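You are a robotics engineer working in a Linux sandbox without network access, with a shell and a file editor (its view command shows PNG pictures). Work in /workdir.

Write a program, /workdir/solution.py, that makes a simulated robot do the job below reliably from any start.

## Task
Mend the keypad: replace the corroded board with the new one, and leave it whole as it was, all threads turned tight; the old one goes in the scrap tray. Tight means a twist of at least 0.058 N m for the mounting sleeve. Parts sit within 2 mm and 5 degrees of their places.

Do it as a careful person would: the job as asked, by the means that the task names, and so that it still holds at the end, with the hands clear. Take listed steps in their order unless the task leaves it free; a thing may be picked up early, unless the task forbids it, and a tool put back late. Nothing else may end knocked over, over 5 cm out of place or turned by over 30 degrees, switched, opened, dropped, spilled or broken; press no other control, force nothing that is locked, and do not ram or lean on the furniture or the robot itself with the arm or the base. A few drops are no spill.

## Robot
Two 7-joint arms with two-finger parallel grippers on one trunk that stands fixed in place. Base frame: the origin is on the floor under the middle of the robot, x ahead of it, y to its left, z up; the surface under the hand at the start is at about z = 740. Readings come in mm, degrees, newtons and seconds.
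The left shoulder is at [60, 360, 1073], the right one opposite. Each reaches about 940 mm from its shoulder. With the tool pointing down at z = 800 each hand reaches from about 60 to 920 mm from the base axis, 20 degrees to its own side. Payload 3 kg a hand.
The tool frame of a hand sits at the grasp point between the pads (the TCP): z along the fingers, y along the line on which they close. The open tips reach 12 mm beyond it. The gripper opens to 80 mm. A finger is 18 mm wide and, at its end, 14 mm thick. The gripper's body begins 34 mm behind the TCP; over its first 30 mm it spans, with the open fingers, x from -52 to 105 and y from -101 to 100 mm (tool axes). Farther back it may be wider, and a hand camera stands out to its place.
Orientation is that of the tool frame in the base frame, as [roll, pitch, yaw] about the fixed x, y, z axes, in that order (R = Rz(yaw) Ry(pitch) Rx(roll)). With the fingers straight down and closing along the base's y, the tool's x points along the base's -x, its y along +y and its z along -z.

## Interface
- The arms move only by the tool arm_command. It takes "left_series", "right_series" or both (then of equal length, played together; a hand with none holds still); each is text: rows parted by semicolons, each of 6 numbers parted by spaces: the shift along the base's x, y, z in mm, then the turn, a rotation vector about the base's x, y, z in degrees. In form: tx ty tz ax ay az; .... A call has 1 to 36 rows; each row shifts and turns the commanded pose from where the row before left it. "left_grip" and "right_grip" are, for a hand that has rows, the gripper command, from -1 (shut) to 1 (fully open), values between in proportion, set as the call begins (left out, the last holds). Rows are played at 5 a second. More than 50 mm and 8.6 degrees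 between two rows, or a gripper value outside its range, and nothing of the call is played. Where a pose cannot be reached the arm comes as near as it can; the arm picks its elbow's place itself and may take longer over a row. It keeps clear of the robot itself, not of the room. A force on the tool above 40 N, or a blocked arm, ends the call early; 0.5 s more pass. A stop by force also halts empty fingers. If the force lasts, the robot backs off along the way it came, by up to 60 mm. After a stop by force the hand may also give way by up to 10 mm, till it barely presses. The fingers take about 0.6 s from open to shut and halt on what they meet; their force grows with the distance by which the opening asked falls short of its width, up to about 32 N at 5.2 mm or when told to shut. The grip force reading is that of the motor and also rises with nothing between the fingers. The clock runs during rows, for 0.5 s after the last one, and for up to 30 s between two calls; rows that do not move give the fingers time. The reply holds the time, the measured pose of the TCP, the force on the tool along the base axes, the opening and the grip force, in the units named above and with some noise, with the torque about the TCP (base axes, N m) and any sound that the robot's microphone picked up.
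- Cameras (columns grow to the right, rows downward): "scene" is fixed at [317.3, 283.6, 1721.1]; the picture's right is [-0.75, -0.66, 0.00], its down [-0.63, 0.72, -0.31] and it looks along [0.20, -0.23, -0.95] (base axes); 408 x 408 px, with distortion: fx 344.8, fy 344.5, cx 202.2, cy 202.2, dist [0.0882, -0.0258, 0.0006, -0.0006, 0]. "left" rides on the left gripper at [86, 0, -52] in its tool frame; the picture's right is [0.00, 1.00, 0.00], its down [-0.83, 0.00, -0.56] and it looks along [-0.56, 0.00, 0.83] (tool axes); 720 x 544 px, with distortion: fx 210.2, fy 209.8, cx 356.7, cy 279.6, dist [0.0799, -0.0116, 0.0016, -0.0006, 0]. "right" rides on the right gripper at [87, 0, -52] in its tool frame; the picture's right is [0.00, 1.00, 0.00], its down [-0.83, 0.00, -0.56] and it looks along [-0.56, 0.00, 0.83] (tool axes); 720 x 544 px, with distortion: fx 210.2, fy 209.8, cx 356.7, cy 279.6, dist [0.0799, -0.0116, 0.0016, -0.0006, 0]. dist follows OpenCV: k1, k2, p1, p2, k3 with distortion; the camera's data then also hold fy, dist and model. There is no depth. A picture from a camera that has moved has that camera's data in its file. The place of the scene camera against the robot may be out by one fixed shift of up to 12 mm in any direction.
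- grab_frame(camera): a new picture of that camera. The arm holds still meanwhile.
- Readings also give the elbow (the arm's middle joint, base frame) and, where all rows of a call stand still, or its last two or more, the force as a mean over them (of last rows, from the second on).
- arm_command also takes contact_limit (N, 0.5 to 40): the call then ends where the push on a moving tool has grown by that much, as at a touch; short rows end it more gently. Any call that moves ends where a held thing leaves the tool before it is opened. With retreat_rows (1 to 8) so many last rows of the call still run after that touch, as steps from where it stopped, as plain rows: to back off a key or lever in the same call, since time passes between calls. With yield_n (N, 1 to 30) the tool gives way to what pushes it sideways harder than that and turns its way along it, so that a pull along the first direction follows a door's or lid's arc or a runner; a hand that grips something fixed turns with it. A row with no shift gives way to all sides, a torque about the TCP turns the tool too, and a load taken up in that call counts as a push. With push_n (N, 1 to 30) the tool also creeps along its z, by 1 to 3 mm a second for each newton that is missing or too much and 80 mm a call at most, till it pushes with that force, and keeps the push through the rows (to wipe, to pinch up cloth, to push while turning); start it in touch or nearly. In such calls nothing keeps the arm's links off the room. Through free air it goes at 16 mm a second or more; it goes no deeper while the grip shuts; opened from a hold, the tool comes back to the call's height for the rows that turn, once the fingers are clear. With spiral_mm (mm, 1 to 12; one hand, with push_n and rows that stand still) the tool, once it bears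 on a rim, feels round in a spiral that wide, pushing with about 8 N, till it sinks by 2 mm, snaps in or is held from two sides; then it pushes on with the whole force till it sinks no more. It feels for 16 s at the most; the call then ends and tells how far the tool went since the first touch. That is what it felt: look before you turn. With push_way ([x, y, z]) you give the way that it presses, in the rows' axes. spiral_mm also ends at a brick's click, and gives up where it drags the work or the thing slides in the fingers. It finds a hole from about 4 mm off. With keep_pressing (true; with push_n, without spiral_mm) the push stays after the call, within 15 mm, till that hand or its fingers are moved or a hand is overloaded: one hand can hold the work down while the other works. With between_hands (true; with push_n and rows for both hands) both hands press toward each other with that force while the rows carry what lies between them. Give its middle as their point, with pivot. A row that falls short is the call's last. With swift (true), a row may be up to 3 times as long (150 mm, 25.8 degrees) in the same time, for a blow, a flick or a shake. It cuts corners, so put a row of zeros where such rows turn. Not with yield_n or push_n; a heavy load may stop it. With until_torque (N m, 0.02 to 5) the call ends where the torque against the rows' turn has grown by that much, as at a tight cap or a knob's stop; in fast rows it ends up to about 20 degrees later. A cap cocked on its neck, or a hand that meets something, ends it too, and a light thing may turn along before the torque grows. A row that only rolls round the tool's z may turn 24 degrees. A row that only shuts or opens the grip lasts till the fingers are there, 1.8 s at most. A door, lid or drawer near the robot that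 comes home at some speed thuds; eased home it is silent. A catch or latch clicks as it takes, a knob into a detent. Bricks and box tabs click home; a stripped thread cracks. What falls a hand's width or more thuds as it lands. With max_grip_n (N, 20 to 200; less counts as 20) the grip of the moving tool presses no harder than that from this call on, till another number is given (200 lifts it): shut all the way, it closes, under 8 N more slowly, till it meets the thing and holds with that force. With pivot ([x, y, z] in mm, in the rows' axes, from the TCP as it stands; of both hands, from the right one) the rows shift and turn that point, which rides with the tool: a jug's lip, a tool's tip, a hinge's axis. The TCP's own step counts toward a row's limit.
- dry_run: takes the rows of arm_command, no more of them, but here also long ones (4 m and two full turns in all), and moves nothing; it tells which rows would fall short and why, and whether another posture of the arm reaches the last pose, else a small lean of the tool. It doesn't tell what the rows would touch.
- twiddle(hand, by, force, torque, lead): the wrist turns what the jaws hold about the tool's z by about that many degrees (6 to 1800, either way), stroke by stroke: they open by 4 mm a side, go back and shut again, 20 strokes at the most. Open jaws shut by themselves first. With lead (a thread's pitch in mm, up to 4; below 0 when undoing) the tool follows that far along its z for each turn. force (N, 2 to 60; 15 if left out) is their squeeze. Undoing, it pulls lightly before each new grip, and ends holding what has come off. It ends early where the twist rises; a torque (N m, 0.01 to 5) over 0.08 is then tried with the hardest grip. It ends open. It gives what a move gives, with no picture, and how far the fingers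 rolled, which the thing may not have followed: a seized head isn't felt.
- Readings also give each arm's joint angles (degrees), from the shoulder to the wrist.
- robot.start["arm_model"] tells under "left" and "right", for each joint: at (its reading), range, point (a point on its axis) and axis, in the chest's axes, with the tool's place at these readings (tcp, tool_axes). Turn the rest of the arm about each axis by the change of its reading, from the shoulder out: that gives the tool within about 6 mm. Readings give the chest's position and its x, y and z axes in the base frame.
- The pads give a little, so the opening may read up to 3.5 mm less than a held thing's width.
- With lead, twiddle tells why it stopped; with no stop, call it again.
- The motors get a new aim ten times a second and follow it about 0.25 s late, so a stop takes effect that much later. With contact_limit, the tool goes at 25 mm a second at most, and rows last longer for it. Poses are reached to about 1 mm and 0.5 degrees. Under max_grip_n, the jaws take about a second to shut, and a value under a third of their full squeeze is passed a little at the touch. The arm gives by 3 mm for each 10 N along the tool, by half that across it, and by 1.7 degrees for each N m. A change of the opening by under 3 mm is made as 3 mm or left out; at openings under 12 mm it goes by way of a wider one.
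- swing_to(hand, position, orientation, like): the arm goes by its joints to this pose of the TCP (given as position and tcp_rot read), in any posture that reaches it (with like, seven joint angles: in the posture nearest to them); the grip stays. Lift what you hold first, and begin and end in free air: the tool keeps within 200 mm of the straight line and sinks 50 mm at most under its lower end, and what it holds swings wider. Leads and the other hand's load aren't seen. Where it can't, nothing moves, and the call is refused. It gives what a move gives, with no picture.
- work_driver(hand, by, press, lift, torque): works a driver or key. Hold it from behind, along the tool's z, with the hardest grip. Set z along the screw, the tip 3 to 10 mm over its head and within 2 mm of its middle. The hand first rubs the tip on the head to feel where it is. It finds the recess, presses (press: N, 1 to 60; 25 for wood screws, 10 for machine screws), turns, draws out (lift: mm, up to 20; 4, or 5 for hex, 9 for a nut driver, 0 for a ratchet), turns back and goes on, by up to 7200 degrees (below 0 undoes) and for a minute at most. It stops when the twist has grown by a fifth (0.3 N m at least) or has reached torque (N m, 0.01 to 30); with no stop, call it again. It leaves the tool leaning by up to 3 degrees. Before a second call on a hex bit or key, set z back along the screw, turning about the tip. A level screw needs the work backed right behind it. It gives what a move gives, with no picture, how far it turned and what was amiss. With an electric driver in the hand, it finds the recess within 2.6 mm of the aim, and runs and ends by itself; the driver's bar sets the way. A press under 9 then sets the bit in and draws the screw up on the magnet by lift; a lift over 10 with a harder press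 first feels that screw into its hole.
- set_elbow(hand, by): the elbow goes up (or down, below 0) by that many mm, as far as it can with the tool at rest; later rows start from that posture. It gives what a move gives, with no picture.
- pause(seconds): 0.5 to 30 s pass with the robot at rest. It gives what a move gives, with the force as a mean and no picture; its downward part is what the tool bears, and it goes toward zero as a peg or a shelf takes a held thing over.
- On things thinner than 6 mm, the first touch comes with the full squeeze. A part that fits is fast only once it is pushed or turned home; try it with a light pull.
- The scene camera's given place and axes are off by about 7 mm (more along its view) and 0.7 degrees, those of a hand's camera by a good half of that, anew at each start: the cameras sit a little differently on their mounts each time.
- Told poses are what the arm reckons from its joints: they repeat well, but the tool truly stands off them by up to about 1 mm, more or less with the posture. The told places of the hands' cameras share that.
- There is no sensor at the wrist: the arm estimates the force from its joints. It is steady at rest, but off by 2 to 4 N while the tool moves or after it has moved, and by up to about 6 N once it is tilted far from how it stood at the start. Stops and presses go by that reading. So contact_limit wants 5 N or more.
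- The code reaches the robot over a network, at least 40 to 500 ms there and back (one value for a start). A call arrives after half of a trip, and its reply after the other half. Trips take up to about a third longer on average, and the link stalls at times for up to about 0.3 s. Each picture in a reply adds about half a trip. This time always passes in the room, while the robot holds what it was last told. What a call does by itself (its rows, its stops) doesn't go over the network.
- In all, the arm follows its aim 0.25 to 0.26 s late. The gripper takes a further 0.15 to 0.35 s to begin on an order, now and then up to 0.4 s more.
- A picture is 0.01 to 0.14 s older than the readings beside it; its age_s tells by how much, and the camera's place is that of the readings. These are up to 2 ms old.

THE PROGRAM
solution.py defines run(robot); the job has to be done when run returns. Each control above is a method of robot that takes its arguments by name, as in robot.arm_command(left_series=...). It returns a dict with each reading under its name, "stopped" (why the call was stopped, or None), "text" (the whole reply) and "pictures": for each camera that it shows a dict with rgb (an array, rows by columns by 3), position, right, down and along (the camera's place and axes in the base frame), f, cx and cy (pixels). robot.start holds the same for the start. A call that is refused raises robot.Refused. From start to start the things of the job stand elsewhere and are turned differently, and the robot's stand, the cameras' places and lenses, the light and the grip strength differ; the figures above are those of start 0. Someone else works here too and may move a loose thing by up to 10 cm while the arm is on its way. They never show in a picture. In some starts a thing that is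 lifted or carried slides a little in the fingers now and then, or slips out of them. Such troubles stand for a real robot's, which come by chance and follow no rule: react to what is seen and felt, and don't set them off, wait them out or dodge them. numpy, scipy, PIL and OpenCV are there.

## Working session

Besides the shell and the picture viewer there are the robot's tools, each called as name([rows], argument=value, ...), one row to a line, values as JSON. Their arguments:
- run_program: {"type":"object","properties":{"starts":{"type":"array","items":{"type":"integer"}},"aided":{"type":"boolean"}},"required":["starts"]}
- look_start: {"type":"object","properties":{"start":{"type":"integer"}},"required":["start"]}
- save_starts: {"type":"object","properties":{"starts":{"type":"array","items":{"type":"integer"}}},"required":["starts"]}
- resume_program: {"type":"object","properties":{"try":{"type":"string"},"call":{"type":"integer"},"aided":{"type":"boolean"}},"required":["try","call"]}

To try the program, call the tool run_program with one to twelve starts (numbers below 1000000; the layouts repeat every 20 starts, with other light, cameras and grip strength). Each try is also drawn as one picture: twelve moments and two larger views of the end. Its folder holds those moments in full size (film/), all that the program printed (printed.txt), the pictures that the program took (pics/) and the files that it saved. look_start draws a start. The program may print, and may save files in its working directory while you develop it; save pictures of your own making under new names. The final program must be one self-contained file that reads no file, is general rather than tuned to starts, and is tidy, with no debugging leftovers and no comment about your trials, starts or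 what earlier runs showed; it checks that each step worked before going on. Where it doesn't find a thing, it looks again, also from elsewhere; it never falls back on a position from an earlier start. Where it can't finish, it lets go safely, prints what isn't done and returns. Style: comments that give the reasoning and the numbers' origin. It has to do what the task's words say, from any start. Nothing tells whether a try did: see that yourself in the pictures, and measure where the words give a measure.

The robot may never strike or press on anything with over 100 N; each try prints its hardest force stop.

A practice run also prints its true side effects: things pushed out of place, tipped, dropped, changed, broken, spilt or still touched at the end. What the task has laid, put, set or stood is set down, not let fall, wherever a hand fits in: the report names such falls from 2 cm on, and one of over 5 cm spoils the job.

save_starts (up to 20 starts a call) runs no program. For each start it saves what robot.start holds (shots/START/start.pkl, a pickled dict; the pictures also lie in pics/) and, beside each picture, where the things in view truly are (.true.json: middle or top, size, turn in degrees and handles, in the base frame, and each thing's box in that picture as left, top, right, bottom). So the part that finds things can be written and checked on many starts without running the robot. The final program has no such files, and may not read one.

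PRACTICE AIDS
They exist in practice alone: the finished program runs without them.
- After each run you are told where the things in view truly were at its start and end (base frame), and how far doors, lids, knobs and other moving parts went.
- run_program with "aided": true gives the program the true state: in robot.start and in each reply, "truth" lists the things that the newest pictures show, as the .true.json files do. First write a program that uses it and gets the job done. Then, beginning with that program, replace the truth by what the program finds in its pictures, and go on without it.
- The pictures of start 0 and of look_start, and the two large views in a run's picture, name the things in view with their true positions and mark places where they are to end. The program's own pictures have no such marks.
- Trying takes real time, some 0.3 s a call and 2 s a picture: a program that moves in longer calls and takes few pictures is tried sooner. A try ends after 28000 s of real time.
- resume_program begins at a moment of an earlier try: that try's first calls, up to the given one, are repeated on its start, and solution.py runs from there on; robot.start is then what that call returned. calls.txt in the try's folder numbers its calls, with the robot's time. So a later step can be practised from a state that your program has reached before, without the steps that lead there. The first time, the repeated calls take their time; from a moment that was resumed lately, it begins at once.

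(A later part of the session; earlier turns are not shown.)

run_program(starts=[56,58,50,53,55,43,54,59,44,48,52,42])

```text
start 56: the program ran to its end; ended at 784 s after 320 calls; force stops 0; side effects: none; picture: runs/034_start56/film.png
truly, at the start (base frame, mm): new board middle [346.0, -298.0, 749.0], turned 131.0 degrees; panel back plate middle [495.0, 0.0, 776.0], turned -90.0 degrees; mounting sleeve middle [495.0, 112.0, 784.0], turned -90.0 degrees; mounting sleeve middle [495.0, -132.0, 784.0], turned -90.0 degrees; scrap tray top [485.0, 290.0, 743.0], turned -90.0 degrees; keypad leaflet middle [696.0, -81.0, 873.0], turned -91.0 degrees; scrap tray middle [485.0, 290.0, 754.0], turned -90.0 degrees; returned keypad panel middle [495.0, 0.0, 766.0], turned -90.0 degrees; spares rest middle [340.0, -199.0, 746.0], turned -66.0 degrees
truly, at the end (base frame, mm): panel back plate middle [495.0, -1.0, 776.0], turned -90.0 degrees; mounting sleeve middle [495.0, 112.0, 784.0], turned 72.0 degrees; mounting sleeve middle [495.0, -132.0, 784.0], turned 70.0 degrees; corroded board middle [484.0, 290.0, 750.0], turned -90.0 degrees; scrap tray top [485.0, 290.0, 743.0], turned -90.0 degrees; scrap tray middle [485.0, 290.0, 754.0], turned -90.0 degrees; spares rest middle [340.0, -199.0, 746.0], turned -66.0 degrees; returned keypad panel middle [495.0, 0.0, 766.0], turned -90.0 degrees
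The keypad is mended.

start 58: the program ran to its end; ended at 885 s after 306 calls; force stops 0; side effects: none; picture: runs/034_start58/film.png
truly, at the start (base frame, mm): new board middle [385.0, -68.0, 746.0], turned 162.0 degrees; panel back plate middle [545.0, 0.0, 776.0], turned -90.0 degrees; mounting sleeve middle [545.0, 112.0, 784.0], turned -90.0 degrees; mounting sleeve middle [545.0, -132.0, 784.0], turned -90.0 degrees; scrap tray top [535.0, 290.0, 743.0], turned -90.0 degrees; scrap tray middle [535.0, 290.0, 754.0], turned -90.0 degrees; spares rest middle [515.0, -265.0, 746.0], turned -90.0 degrees; keypad leaflet middle [724.0, -35.0, 873.0], turned -95.0 degrees; returned keypad panel middle [545.0, 0.0, 766.0], turned -90.0 degrees
truly, at the end (base frame, mm): panel back plate middle [545.0, -1.0, 776.0], turned -90.0 degrees; mounting sleeve middle [545.0, 112.0, 784.0], turned -108.0 degrees; mounting sleeve middle [545.0, -132.0, 784.0], turned 72.0 degrees; corroded board middle [534.0, 290.0, 750.0], turned -90.0 degrees; scrap tray middle [535.0, 290.0, 754.0], turned -90.0 degrees; spares rest middle [515.0, -265.0, 746.0], turned -90.0 degrees; returned keypad panel middle [545.0, 0.0, 766.0], turned -90.0 degrees
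The keypad is mended.

start 50: the program ran to its end; ended at 812 s after 339 calls; force stops 0; side effects: none; picture: runs/034_start50/film.png
truly, at the start (base frame, mm): new board middle [447.0, -270.0, 755.0], turned 123.0 degrees; panel back plate middle [495.0, 0.0, 776.0], turned -90.0 degrees; mounting sleeve middle [495.0, 112.0, 784.0], turned -90.0 degrees; mounting sleeve middle [495.0, -132.0, 784.0], turned -90.0 degrees; scrap tray top [485.0, 290.0, 743.0], turned -90.0 degrees; scrap tray middle [485.0, 290.0, 754.0], turned -90.0 degrees; keypad leaflet middle [711.0, -96.0, 873.0], turned -104.0 degrees; spares rest middle [406.0, -291.0, 746.0], turned -63.0 degrees; returned keypad panel middle [495.0, 0.0, 766.0], turned -90.0 degrees
truly, at the end (base frame, mm): panel back plate middle [495.0, 0.0, 776.0], turned -90.0 degrees; mounting sleeve middle [495.0, 112.0, 784.0], turned -119.0 degrees; mounting sleeve middle [495.0, -132.0, 784.0], turned 74.0 degrees; corroded board middle [485.0, 290.0, 750.0], turned -90.0 degrees; scrap tray top [485.0, 290.0, 743.0], turned -90.0 degrees; spares rest middle [406.0, -291.0, 746.0], turned -63.0 degrees; scrap tray middle [485.0, 290.0, 754.0], turned -90.0 degrees; returned keypad panel middle [495.0, 0.0, 766.0], turned -90.0 degrees
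new board: it slipped out of the fingers
The keypad is mended.

start 53: the program ran to its end; ended at 776 s after 301 calls; force stops 0; side effects: none; picture: runs/034_start53/film.png
truly, at the start (base frame, mm): new board middle [396.0, -85.0, 746.0], turned -5.0 degrees; panel back plate middle [545.0, 100.0, 776.0], turned -90.0 degrees; mounting sleeve middle [545.0, 212.0, 784.0], turned -90.0 degrees; mounting sleeve middle [545.0, -32.0, 784.0], turned -90.0 degrees; scrap tray top [535.0, 390.0, 743.0], turned -90.0 degrees; scrap tray middle [535.0, 390.0, 754.0], turned -90.0 degrees; returned keypad panel middle [545.0, 100.0, 766.0], turned -90.0 degrees; spares rest middle [515.0, -165.0, 746.0], turned -90.0 degrees; keypad leaflet middle [812.0, 118.0, 873.0], turned -84.0 degrees
truly, at the end (base frame, mm): panel back plate middle [545.0, 99.0, 776.0], turned -90.0 degrees; mounting sleeve middle [545.0, 212.0, 784.0], turned -109.0 degrees; mounting sleeve middle [545.0, -32.0, 784.0], turned 70.0 degrees; corroded board middle [535.0, 390.0, 750.0], turned -90.0 degrees; scrap tray top [535.0, 390.0, 743.0], turned -90.0 degrees; scrap tray middle [535.0, 390.0, 754.0], turned -90.0 degrees; spares rest middle [515.0, -165.0, 746.0], turned -90.0 degrees; returned keypad panel middle [545.0, 100.0, 766.0], turned -90.0 degrees
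The keypad is mended.

start 55: the program ran to its end; ended at 777 s after 311 calls; force stops 0; side effects: none; picture: runs/034_start55/film.png
truly, at the start (base frame, mm): new board middle [518.0, -146.0, 754.0], turned 23.0 degrees; panel back plate middle [545.0, 150.0, 776.0], turned -90.0 degrees; mounting sleeve middle [545.0, 262.0, 784.0], turned -90.0 degrees; mounting sleeve middle [545.0, 18.0, 784.0], turned -90.0 degrees; scrap tray top [535.0, 440.0, 743.0], turned -90.0 degrees; spares rest middle [575.0, -145.0, 746.0], turned -79.0 degrees; scrap tray middle [535.0, 440.0, 754.0], turned -90.0 degrees; returned keypad panel middle [545.0, 150.0, 766.0], turned -90.0 degrees; keypad leaflet middle [753.0, 261.0, 873.0], turned -82.0 degrees
truly, at the end (base frame, mm): panel back plate middle [545.0, 149.0, 776.0], turned -90.0 degrees; mounting sleeve middle [545.0, 262.0, 784.0], turned -107.0 degrees; mounting sleeve middle [545.0, 18.0, 784.0], turned 72.0 degrees; corroded board middle [535.0, 440.0, 750.0], turned -90.0 degrees; scrap tray top [535.0, 440.0, 743.0], turned -90.0 degrees; scrap tray middle [535.0, 440.0, 754.0], turned -90.0 degrees; spares rest middle [575.0, -145.0, 746.0], turned -79.0 degrees; returned keypad panel middle [545.0, 150.0, 766.0], turned -90.0 degrees; keypad leaflet middle [753.0, 261.0, 873.0], turned -82.0 degrees
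The keypad is mended.

start 43: the program ran to its end; ended at 792 s after 300 calls; force stops 0; side effects: none; picture: runs/034_start43/film.png
truly, at the start (base frame, mm): new board middle [486.0, -88.0, 746.0], turned 156.0 degrees; panel back plate middle [645.0, 100.0, 776.0], turned -90.0 degrees; mounting sleeve middle [645.0, 212.0, 784.0], turned -90.0 degrees; mounting sleeve middle [645.0, -32.0, 784.0], turned -90.0 degrees; scrap tray top [635.0, 390.0, 743.0], turned -90.0 degrees; scrap tray middle [635.0, 390.0, 754.0], turned -90.0 degrees; spares rest middle [615.0, -165.0, 746.0], turned -90.0 degrees; returned keypad panel middle [645.0, 100.0, 766.0], turned -90.0 degrees; keypad leaflet middle [905.0, 93.0, 873.0], turned -74.0 degrees
truly, at the end (base frame, mm): panel back plate middle [645.0, 100.0, 776.0], turned -90.0 degrees; mounting sleeve middle [644.0, 212.0, 784.0], turned 72.0 degrees; mounting sleeve middle [645.0, -32.0, 784.0], turned 72.0 degrees; corroded board middle [634.0, 391.0, 750.0], turned -90.0 degrees; scrap tray top [635.0, 390.0, 743.0], turned -90.0 degrees; scrap tray middle [635.0, 390.0, 754.0], turned -90.0 degrees; spares rest middle [615.0, -165.0, 746.0], turned -90.0 degrees; returned keypad panel middle [644.0, 100.0, 766.0], turned -90.0 degrees
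The keypad is mended.

start 54: the program ran to its end; ended at 792 s after 327 calls; force stops 0; side effects: none; picture: runs/034_start54/film.png
truly, at the start (base frame, mm): new board middle [799.0, -295.0, 746.0], turned -151.0 degrees; panel back plate middle [645.0, -50.0, 776.0], turned -90.0 degrees; mounting sleeve middle [645.0, 62.0, 784.0], turned -90.0 degrees; mounting sleeve middle [645.0, -182.0, 784.0], turned -90.0 degrees; scrap tray top [635.0, 240.0, 743.0], turned -90.0 degrees; scrap tray middle [635.0, 240.0, 754.0], turned -90.0 degrees; spares rest middle [615.0, -315.0, 746.0], turned -90.0 degrees; returned keypad panel middle [645.0, -50.0, 766.0], turned -90.0 degrees; keypad leaflet middle [858.0, 47.0, 873.0], turned -88.0 degrees
truly, at the end (base frame, mm): panel back plate middle [645.0, -50.0, 776.0], turned -90.0 degrees; mounting sleeve middle [645.0, 62.0, 784.0], turned -108.0 degrees; mounting sleeve middle [645.0, -182.0, 784.0], turned 72.0 degrees; corroded board middle [634.0, 240.0, 750.0], turned -90.0 degrees; scrap tray top [635.0, 240.0, 743.0], turned -90.0 degrees; scrap tray middle [635.0, 240.0, 754.0], turned -90.0 degrees; spares rest middle [615.0, -315.0, 746.0], turned -90.0 degrees; returned keypad panel middle [645.0, -50.0, 766.0], turned -90.0 degrees
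retainer: it is not where it was
The keypad is mended.

start 59: the program ran to its end; ended at 838 s after 354 calls; force stops 0; side effects: none; picture: runs/034_start59/film.png
truly, at the start (base frame, mm): new board middle [487.0, -293.0, 749.0], turned 68.0 degrees; panel back plate middle [645.0, 0.0, 776.0], turned -90.0 degrees; mounting sleeve middle [645.0, 112.0, 784.0], turned -90.0 degrees; mounting sleeve middle [645.0, -132.0, 784.0], turned -90.0 degrees; scrap tray top [635.0, 290.0, 743.0], turned -90.0 degrees; spares rest middle [546.0, -234.0, 746.0], turned -115.0 degrees; scrap tray middle [635.0, 290.0, 754.0], turned -90.0 degrees; returned keypad panel middle [645.0, 0.0, 766.0], turned -90.0 degrees
truly, at the end (base frame, mm): panel back plate middle [645.0, 0.0, 776.0], turned -90.0 degrees; mounting sleeve middle [645.0, 112.0, 784.0], turned -109.0 degrees; mounting sleeve middle [645.0, -132.0, 784.0], turned 71.0 degrees; corroded board middle [634.0, 290.0, 750.0], turned -90.0 degrees; scrap tray top [635.0, 290.0, 743.0], turned -90.0 degrees; scrap tray middle [635.0, 290.0, 754.0], turned -90.0 degrees; spares rest middle [546.0, -234.0, 746.0], turned -115.0 degrees; returned keypad panel middle [645.0, 0.0, 766.0], turned -90.0 degrees
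back plate: it slipped out of the fingers
new board: it slipped out of the fingers
The keypad is mended.

start 44: the program ran to its end; ended at 897 s after 310 calls; force stops 0; side effects: none; picture: runs/034_start44/film.png
truly, at the start (base frame, mm): new board middle [473.0, -166.0, 746.0], turned -140.0 degrees; panel back plate middle [645.0, 0.0, 776.0], turned -90.0 degrees; mounting sleeve middle [645.0, 112.0, 784.0], turned -90.0 degrees; mounting sleeve middle [645.0, -132.0, 784.0], turned -90.0 degrees; scrap tray top [635.0, 290.0, 743.0], turned -90.0 degrees; scrap tray middle [635.0, 290.0, 754.0], turned -90.0 degrees; spares rest middle [615.0, -265.0, 746.0], turned -90.0 degrees; returned keypad panel middle [645.0, 0.0, 766.0], turned -90.0 degrees; keypad leaflet middle [888.0, 86.0, 873.0], turned -72.0 degrees
truly, at the end (base frame, mm): panel back plate middle [645.0, 0.0, 776.0], turned -90.0 degrees; mounting sleeve middle [645.0, 112.0, 784.0], turned -107.0 degrees; mounting sleeve middle [645.0, -132.0, 784.0], turned 58.0 degrees; corroded board middle [634.0, 290.0, 750.0], turned -90.0 degrees; scrap tray top [635.0, 290.0, 743.0], turned -90.0 degrees; scrap tray middle [635.0, 290.0, 754.0], turned -90.0 degrees; spares rest middle [615.0, -265.0, 746.0], turned -90.0 degrees; returned keypad panel middle [645.0, 0.0, 766.0], turned -90.0 degrees
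The keypad is mended.

start 48: the program ran to its end; ended at 800 s after 301 calls; force stops 0; side effects: none; picture: runs/034_start48/film.png
truly, at the start (base frame, mm): new board middle [404.0, -270.0, 746.0], turned -127.0 degrees; panel back plate middle [545.0, 0.0, 776.0], turned -90.0 degrees; mounting sleeve middle [545.0, 112.0, 784.0], turned -90.0 degrees; mounting sleeve middle [545.0, -132.0, 784.0], turned -90.0 degrees; scrap tray top [535.0, 290.0, 743.0], turned -90.0 degrees; spares rest middle [515.0, -265.0, 746.0], turned -90.0 degrees; keypad leaflet middle [762.0, -107.0, 873.0], turned -76.0 degrees; scrap tray middle [535.0, 290.0, 754.0], turned -90.0 degrees; returned keypad panel middle [545.0, 0.0, 766.0], turned -90.0 degrees
truly, at the end (base frame, mm): panel back plate middle [545.0, 0.0, 776.0], turned -90.0 degrees; mounting sleeve middle [545.0, 112.0, 784.0], turned -108.0 degrees; mounting sleeve middle [545.0, -132.0, 784.0], turned 73.0 degrees; corroded board middle [534.0, 290.0, 750.0], turned -90.0 degrees; scrap tray top [535.0, 290.0, 743.0], turned -90.0 degrees; scrap tray middle [535.0, 290.0, 754.0], turned -90.0 degrees; spares rest middle [515.0, -265.0, 746.0], turned -90.0 degrees; returned keypad panel middle [545.0, 0.0, 766.0], turned -90.0 degrees; keypad leaflet middle [762.0, -107.0, 873.0], turned -76.0 degrees
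The keypad is mended.

start 52: the program ran to its end; ended at 793 s after 313 calls; force stops 0; side effects: none; picture: runs/034_start52/film.png
truly, at the start (base frame, mm): new board middle [660.0, -212.0, 746.0], turned -78.0 degrees; panel back plate middle [545.0, -100.0, 776.0], turned -90.0 degrees; mounting sleeve middle [545.0, 12.0, 784.0], turned -90.0 degrees; mounting sleeve middle [545.0, -232.0, 784.0], turned -90.0 degrees; scrap tray top [535.0, 190.0, 743.0], turned -90.0 degrees; scrap tray middle [535.0, 190.0, 754.0], turned -90.0 degrees; spares rest middle [515.0, -365.0, 746.0], turned -90.0 degrees; returned keypad panel middle [545.0, -100.0, 766.0], turned -90.0 degrees; keypad leaflet middle [827.0, -11.0, 873.0], turned -84.0 degrees
truly, at the end (base frame, mm): panel back plate middle [545.0, -100.0, 776.0], turned -90.0 degrees; mounting sleeve middle [545.0, 12.0, 784.0], turned -107.0 degrees; mounting sleeve middle [545.0, -232.0, 784.0], turned 70.0 degrees; corroded board middle [534.0, 191.0, 750.0], turned -90.0 degrees; scrap tray top [535.0, 190.0, 743.0], turned -90.0 degrees; scrap tray middle [535.0, 190.0, 754.0], turned -90.0 degrees; spares rest middle [515.0, -365.0, 746.0], turned -90.0 degrees; returned keypad panel middle [545.0, -100.0, 766.0], turned -90.0 degrees
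The keypad is mended.

start 42: the program ran to its end; ended at 1276 s after 489 calls; force stops 0; side effects: none; picture: runs/034_start42/film.png
truly, at the start (base frame, mm): new board middle [611.0, -145.0, 759.0], turned -61.0 degrees; panel back plate middle [545.0, 150.0, 776.0], turned -90.0 degrees; mounting sleeve middle [545.0, 262.0, 784.0], turned -90.0 degrees; mounting sleeve middle [545.0, 18.0, 784.0], turned -90.0 degrees; scrap tray top [535.0, 440.0, 743.0], turned -90.0 degrees; spares rest middle [585.0, -122.0, 746.0], turned -95.0 degrees; scrap tray middle [535.0, 440.0, 754.0], turned -90.0 degrees; returned keypad panel middle [545.0, 150.0, 766.0], turned -90.0 degrees; keypad leaflet middle [730.0, 213.0, 873.0], turned -95.0 degrees
truly, at the end (base frame, mm): panel back plate middle [545.0, 150.0, 776.0], turned -90.0 degrees; mounting sleeve middle [545.0, 262.0, 784.0], turned -168.0 degrees; mounting sleeve middle [545.0, 18.0, 784.0], turned 132.0 degrees; corroded board middle [533.0, 440.0, 750.0], turned -90.0 degrees; scrap tray top [535.0, 440.0, 743.0], turned -90.0 degrees; scrap tray middle [535.0, 440.0, 754.0], turned -90.0 degrees; spares rest middle [585.0, -122.0, 746.0], turned -95.0 degrees; returned keypad panel middle [545.0, 150.0, 766.0], turned -90.0 degrees
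right sleeve: it slipped out of the fingers
left sleeve: it slipped out of the fingers
left sleeve: the fingers met something
left sleeve: it spins without taking the thread, so it goes on by its other end
The keypad is mended.
```

```bash
cd /workdir; for r in 50 44 48; do echo == $r; sed -n '/screw the left/,$p' runs/034_start$r/log.txt | grep "twiddle\|## hold\|## recog" | sed "s/twiddle<screw<go[^ ]*//; s/{'hand.*lead': 1.0, //; s/ J \[.*\] \[/ [/" | cut -c1-250; done
```

```text
== 50
   ## recognise left sleeve exp [308.4  159.2  740.65] y4.35 t[0. 0.] got [308.2  158.95 740.75] y4.01 t[0. 0.] q0.90 T[]
   ## hold left sleeve was [  0.25   0.   -19.95] y-0.00 t[0. 0.] now [ -0.27  -0.05 -19.73] y0.03 t[ 0.2 -0. ] 
   ## hold left sleeve was [ -0.27  -0.05 -19.73] y0.03 t[ 0.2 -0. ] now [ -0.13  -0.01 -19.79] y0.10 t[0.1 0. ] 
   ## recognise left sleeve exp [496.03 112.57 772.76] y0.10 t[0. 0.] got [494.88 111.97 772.88] y1.61 t[0. 0.] q0.83 T[]
   ## recognise left sleeve exp [494.88 111.97 772.88] y1.61 t[0. 0.] got [494.66 112.11 772.89] y4.75 t[0. 0.] q0.86 T[]
298 t652  l twiddle 'force': 20, 'torque': 0.15} [494.3, 111.4, 791.7] y-146.9 w 24.0 g 0.0 F [0.0, -0.6, 1.7] ['fingers rolled: 1096.0', 'strokes: 8', 'stopped: the twist at the wrist rose to the torque asked for']
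299 t664  l twiddle 'force': 20, 'torque': 0.15} [494.2, 111.1, 791.7] y-149.0 w 23.0 g 0.0 F [-1.6, -1.0, 0.8] ['fingers rolled: 1.0', 'strokes: 2', 'stopped: the twist at the wrist rose to the torque asked for']
   ## recognise left sleeve exp [494.66 112.11 769.46] y-149.00 t[ 0. -0.] got [494.81 111.65 769.62] y-148.10 t[ 0. -0.] q0.86 T[]
   ## recognise right sleeve exp [308.78  88.78 740.66] y0.41 t[ 0. -0.] got [308.37  88.5  740.77] y-4.79 t[ 0. -0.] q0.91 T[]
   ## hold right sleeve was [  0.09   0.   -20.63] y-0.00 t[0. 0.] now [ -0.46  -0.17 -20.59] y0.01 t[ 0.1 -0.2] 
   ## hold right sleeve was [ -0.46  -0.17 -20.59] y0.01 t[ 0.1 -0.2] now [ -0.3   -0.06 -20.68] y0.10 t[-0.  -0.2] 
   ## recognise right sleeve exp [ 495.87 -133.38  773.08] y0.10 t[0. 0.] got [ 495.3  -132.92  773.05] y1.69 t[0. 0.] q0.87 T[]
   ## recognise right sleeve exp [ 495.3  -132.92  773.05] y1.69 t[0. 0.] got [ 495.64 -133.11  773.  ] y3.91 t[-0. -0.] q0.89 T[]
333 t773  r twiddle 'force': 20, 'torque': 0.15} [495.7, -131.9, 791.6] y-116.5 w 24.0 g 0.0 F [-1.4, -1.2, -1.5] ['fingers rolled: 1020.0', 'strokes: 7']
334 t796  r twiddle 'force': 20, 'torque': 0.15} [495.2, -132.3, 791.4] y-14.8 w 23.0 g 0.0 F [-3.9, 1.1, 0.5] ['fingers rolled: 64.0', 'strokes: 3', 'stopped: the twist at the wrist rose to the torque asked for']
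335 t807  r twiddle 'force': 20, 'torque': 0.15} [495.2, -132.3, 791.3] y-15.5 w 23.0 g 0.1 F [-3.1, -0.1, 0.7] ['fingers rolled: 1.0', 'strokes: 2', 'stopped: the twist at the wrist rose to the torque asked for']
   ## recognise right sleeve exp [ 495.64 -133.11  769.78] y-15.50 t[ 0. -0.] got [ 495.46 -133.44  769.79] y-17.04 t[0. 0.] q0.94 T[]
== 44
   ## recognise left sleeve exp [459.06 157.9  740.28] y0.28 t[ 0. -0.] got [458.56 158.24 740.34] y5.11 t[ 0. -0.] q0.86 T[]
   ## hold left sleeve was [ -0.7    0.   -20.57] y-0.00 t[0. 0.] now [ -0.63   0.07 -19.52] y0.01 t[-1. -0.] 
   ## hold left sleeve was [ -0.63   0.07 -19.52] y0.01 t[-1. -0.] now [ -0.47   0.02 -19.6 ] y0.09 t[-1.4 -0. ] 
   ## recognise left sleeve exp [644.95 112.81 772.42] y0.09 t[0. 0.] got [644.79 112.92 772.56] y-1.99 t[ 0. -0.] q0.86 T[]
   ## recognise left sleeve exp [644.79 112.92 772.56] y-1.99 t[ 0. -0.] got [644.85 113.11 772.64] y2.73 t[0. 0.] q0.86 T[]
271 t729  l twiddle 'force': 20, 'torque': 0.15} [644.3, 112.4, 790.0] y-135.4 w 24.0 g 0.0 F [-0.9, 0.6, -1.5] ['fingers rolled: 1076.0', 'strokes: 8', 'stopped: the twist at the wrist rose to the torque asked for']
272 t741  l twiddle 'force': 20, 'torque': 0.15} [644.4, 112.5, 789.7] y-137.9 w 22.9 g 0.1 F [0.4, -0.3, -1.1] ['fingers rolled: 2.0', 'strokes: 2', 'stopped: the twist at the wrist rose to the torque asked for']
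   ## recognise left sleeve exp [644.85 113.11 769.12] y-137.90 t[ 0. -0.] got [643.79 112.56 769.26] y-137.70 t[-0.  0.] q0.91 T[]
   ## recognise right sleeve exp [459.95  89.28 740.24] y-1.98 t[ 0. -0.] got [460.06  89.78 740.34] y3.70 t[ 0. -0.] q0.89 T[]
   ## hold right sleeve was [  0.55   0.   -20.47] y-0.00 t[0. 0.] now [ -1.17  -0.11 -19.52] y-0.02 t[ 1. -0.] 
   ## hold right sleeve was [ -1.17  -0.11 -19.52] y-0.02 t[ 1. -0.] now [ -0.95  -0.03 -19.74] y0.02 t[ 1.1 -0.1] 
   ## recognise right sleeve exp [ 645.98 -131.73  772.72] y0.02 t[0. 0.] got [ 646.7  -132.23  772.69] y-4.43 t[ 0. -0.] q0.90 T[]
   ## recognise right sleeve exp [ 646.7  -132.23  772.69] y-4.43 t[ 0. -0.] got [ 647.08 -131.93  772.66] y-2.86 t[ 0. -0.] q0.92 T[]
304 t855  r twiddle 'force': 20, 'torque': 0.15} [644.8, -132.1, 790.4] y-113.2 w 22.9 g 0.1 F [0.5, -0.2, -1.7] ['fingers rolled: 1010.0', 'strokes: 7']
305 t878  r twiddle 'force': 20, 'torque': 0.15} [645.0, -131.7, 790.8] y31.0 w 22.9 g 0.0 F [0.9, -1.0, 0.5] ['fingers rolled: 87.0', 'strokes: 3', 'stopped: the twist at the wrist rose to the torque asked for']
306 t891  r twiddle 'force': 20, 'torque': 0.15} [644.9, -131.6, 790.8] y27.9 w 22.9 g 0.1 F [-0.5, 0.6, 0.1] ['fingers rolled: 2.0', 'strokes: 2', 'stopped: the twist at the wrist rose to the torque asked for']
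   ## recognise right sleeve exp [ 647.08 -131.93  769.42] y27.90 t[0. 0.] got [ 646.8  -131.49  769.35] y29.66 t[-0. -0.] q0.85 T[]
== 48
   ## recognise left sleeve exp [357.89 159.05 740.55] y0.36 t[ 0. -0.] got [357.78 159.59 740.69] y5.14 t[ 0. -0.] q0.85 T[]
   ## hold left sleeve was [  0.35   0.   -20.61] y-0.00 t[0. 0.] now [  0.05  -0.06 -19.97] y0.02 t[-0.6  0. ] 
   ## hold left sleeve was [  0.05  -0.06 -19.97] y0.02 t[-0.6  0. ] now [  0.03  -0.08 -19.88] y-0.04 t[-0.8  0. ] 
   ## recognise left sleeve exp [545.54 111.8  773.05] y-0.04 t[ 0. -0.] got [545.85 111.89 773.09] y-4.79 t[ 0. -0.] q0.88 T[]
   ## recognise left sleeve exp [545.85 111.89 773.09] y-4.79 t[ 0. -0.] got [545.94 111.77 773.15] y-3.12 t[ 0. -0.] q0.85 T[]
260 t637  l twiddle 'force': 20, 'torque': 0.15} [544.6, 112.2, 789.3] y-135.9 w 22.9 g 0.1 F [-0.5, -0.9, -0.6] ['fingers rolled: 1076.0', 'strokes: 8', 'stopped: the twist at the wrist rose to the torque asked for']
261 t649  l twiddle 'force': 20, 'torque': 0.15} [545.0, 112.6, 789.4] y-138.3 w 22.9 g 0.0 F [-1.7, -0.7, 0.6] ['fingers rolled: 2.0', 'strokes: 2', 'stopped: the twist at the wrist rose to the torque asked for']
   ## recognise left sleeve exp [545.94 111.77 769.75] y-138.30 t[ 0. -0.] got [545.24 112.76 769.92] y-140.15 t[ 0. -0.] q0.95 T[]
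   ## recognise right sleeve exp [358.37  89.12 740.52] y-5.31 t[ 0. -0.] got [358.05  89.27 740.64] y-4.77 t[ 0. -0.] q0.94 T[]
   ## hold right sleeve was [  0.53   0.   -20.66] y-0.00 t[0. 0.] now [ -0.51  -0.04 -20.08] y-0.04 t[-0.2 -0.3] 
   ## hold right sleeve was [ -0.51  -0.04 -20.08] y-0.04 t[-0.2 -0.3] now [ -0.24   0.04 -20.22] y0.05 t[-1.  -0.3] 
   ## recognise right sleeve exp [ 545.65 -131.58  773.27] y0.05 t[0. 0.] got [ 544.72 -131.84  773.26] y1.50 t[0. 0.] q0.86 T[]
   ## recognise right sleeve exp [ 544.72 -131.84  773.26] y1.50 t[0. 0.] got [ 544.57 -131.66  773.25] y0.77 t[0. 0.] q0.87 T[]
295 t760  r twiddle 'force': 20, 'torque': 0.15} [544.9, -131.5, 791.3] y-110.0 w 22.9 g 0.0 F [0.1, 0.6, 1.2] ['fingers rolled: 1010.0', 'strokes: 7']
296 t782  r twiddle 'force': 20, 'torque': 0.15} [544.8, -131.7, 790.7] y-15.8 w 22.9 g 0.1 F [-0.2, 0.1, 0.6] ['fingers rolled: 64.0', 'strokes: 3', 'stopped: the twist at the wrist rose to the torque asked for']
297 t794  r twiddle 'force': 20, 'torque': 0.15} [544.7, -131.7, 790.6] y-17.2 w 22.9 g 0.1 F [1.6, -0.4, -0.2] ['fingers rolled: 1.0', 'strokes: 2', 'stopped: the twist at the wrist rose to the torque asked for']
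   ## recognise right sleeve exp [ 544.57 -131.66  769.97] y-17.20 t[ 0. -0.] got [ 544.78 -132.62  770.02] y-14.53 t[0. 0.] q0.84 T[]
```

```bash
cd /workdir; grep -n "=====\|## search topp\|## recognise topp\|feel<grip<stand" runs/034_start42/log.txt | cut -c1-220 | head -40
```

```text
1:===== find the panel 0
31:===== take off the right sleeve 24
60:   ## search toppled sleeve 45 in 6s [455.08  78.8  741.79] y63.01 t[2.  4.1] q0.87 | [492.71 142.73 739.65] y92.13 t[ 0.1 -1.6] q0.76 | [480.32 133.09 764.53] y86.90 t[0.3 4.6] q0.68 T []
64:   ## recognise toppled sleeve exp [455.08  78.8  741.79] y63.01 t[2.  4.1] got [455.89  77.98 741.61] y64.56 t[0. 0.] q0.50 T[]
69:56 t173 move<feel<grip<stand_up r r5 {'contact_limit': 7} [452.4, 70.2, 755.0] y64.8 w 20.7 g 0.1 F [-0.1, 0.7, -0.3] J [29, 15, -1] 
83:   ## search toppled sleeve 45 in 5s [497.94 151.79 740.89] y106.50 t[ 0.1 -0.3] q0.75 | [497.94 153.04 739.22] y80.96 t[-0.3 -1.9] q0.69 | [557.51  97.06 740.3 ] y175.29 t[ 1.  -0.1] q0.62 T []
84:===== take off the right sleeve 68
106:===== take off the left sleeve 84
136:   ## search toppled sleeve 45 in 6s [494.41 142.21 737.71] y92.57 t[ 0.  -1.2] q0.90 | [478.84 299.4  744.82] y166.96 t[-12.6   3.1] q0.75 | [480.52 299.63 744.16] y-10.77 t[-12.    1.1] q0.67 T []
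142:   ## search toppled sleeve 39 in 5s [477.16 299.36 746.35] y167.73 t[-9.1  1.4] q0.77 | [497.51 152.72 739.26] y103.99 t[ 0.3 -1.2] q0.67 | [482.47 168.1  764.49] y92.65 t[-0.1 -4.3] q0.63 T []
148:   ## search toppled sleeve 42 in 5s [478.7  299.92 744.79] y159.87 t[-9.2  3.4] q0.83 | [483.87 187.03 778.82] y91.73 t[ 0.1 -4.2] q0.65 | [502.14 148.46 740.36] y52.95 t[0.7 0.9] q0.59 T []
152:   ## recognise toppled sleeve exp [478.7  299.92 744.79] y159.87 t[-9.2  3.4] got [492.46 296.02 742.29] y165.33 t[-21.2   7.1] q0.59 T[]
156:   ## recognise toppled sleeve exp [492.46 296.02 742.29] y165.33 t[-21.2   7.1] got [495.62 296.27 741.29] y165.61 t[-29.6   9.1] q0.63 T[]
158:125 t392 move<feel<grip<stand_up l r5 {'contact_limit': 7} [476.3, 302.9, 760.1] y-13.6 w 20.7 g 0.1 F [-0.1, 1.7, -2.3] J [52, -34, -129] ["stopped in row 2 (left hand): changed by as much as was asked; the commande
166:   ## search toppled sleeve 45 in 5s [493.88 143.22 738.15] y92.48 t[ 0.  -0.8] q0.90 | [478.51 300.37 745.14] y166.74 t[-13.5   4. ] q0.71 | [465.49 188.6  786.28] y87.71 t[-0.1  2.7] q0.70 T []
172:   ## search toppled sleeve 39 in 5s [493.82 155.08 739.44] y96.89 t[ 1.7 -8.8] q0.82 | [477.67 299.97 746.66] y166.68 t[-13.1   4.5] q0.81 | [477.86 300.35 746.52] y-11.61 t[-12.6   0.7] q0.80 T []
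176:   ## recognise toppled sleeve exp [477.67 299.97 746.66] y166.68 t[-13.1   4.5] got [478.4  300.53 746.33] y166.05 t[-19.1   5.9] q0.92 T[]
181:143 t427 move<feel<grip<stand_up l r5 {'contact_limit': 7} [465.7, 303.5, 758.8] y-13.7 w 21.4 g 0.1 F [-1.5, 1.1, -1.2] J [39, -19, -103] 
195:   ## search toppled sleeve 45 in 5s [557.   214.01 768.96] y-5.94 t[0.1 0. ] q0.77 | [556.82 214.03 769.  ] y174.14 t[-0.5  0.1] q0.76 | [494.3  143.78 739.4 ] y90.25 t[-0.1 -2.4] q0.64 T []
201:   ## search toppled sleeve 36 in 5s [556.31 213.93 769.67] y172.88 t[ 1.7 -0.4] q0.82 | [556.07 213.94 769.7 ] y-5.97 t[3.  0.1] q0.81 | [571.66 214.69 757.86] y168.53 t[-3.1  0.9] q0.70 T []
205:   ## recognise toppled sleeve exp [556.31 213.93 769.67] y172.88 t[ 1.7 -0.4] got [555.94 214.09 769.62] y173.69 t[ 0. -0.] q0.29 T[]
208:165 t477 move<feel<grip<stand_up l r5 {'contact_limit': 7} [548.8, 215.9, 783.0] y-6.1 w 20.7 g 0.0 F [-0.5, 1.6, -0.6] J [20, -4, 15] 
222:   ## search toppled sleeve 42 in 4s [494.83 143.36 739.07] y86.81 t[-0.1 -2. ] q0.61 | [750.46  68.4  739.2 ] y157.33 t[ 4.6 -1.8] q0.60 | [548.6  219.76 756.77] y21.84 t[-6.6 -2.9] q0.58 T []
223:===== take off the left sleeve 177
250:===== take off the back plate 197
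275:===== take out the retainer 216
317:===== put the corroded board in the scrap tray 250
350:===== put in the new board 275
389:===== put back the retainer 306
421:===== put back the back plate 332
451:===== screw the left sleeve tight 356
516:   ## search toppled sleeve 60 in 7s [404.01 305.1  740.56] y0.22 t[-2.2 -0. ] q0.87 | [491.56 145.01 739.1 ] y89.69 t[0.  0.1] q0.73 | [493.32 142.58 737.47] y77.84 t[ 3.4 10. ] q0.71 T []
520:   ## recognise toppled sleeve exp [404.01 305.1  740.56] y0.22 t[-2.2 -0. ] got [402.82 305.19 740.59] y-0.08 t[ 0. -0.] q0.44 T[]
522:416 t989 move<feel<grip<stand_up l r5 {'contact_limit': 7} [395.4, 304.5, 754.5] y-0.1 w 21.4 g 0.0 F [0.2, 0.6, -0.7] J [-19, 14, 112] 
536:   ## search toppled sleeve 66 in 7s [749.85  69.03 739.5 ] y155.99 t[ 6.  -3.4] q0.60 | [489.87 146.25 755.3 ] y88.18 t[-0.1  5. ] q0.56 | [754.99  65.97 738.95] y165.99 t[ 3.9 -0.7] q0.55 T []
537:===== screw the left sleeve tight 428
575:===== screw the right sleeve tight 458
```

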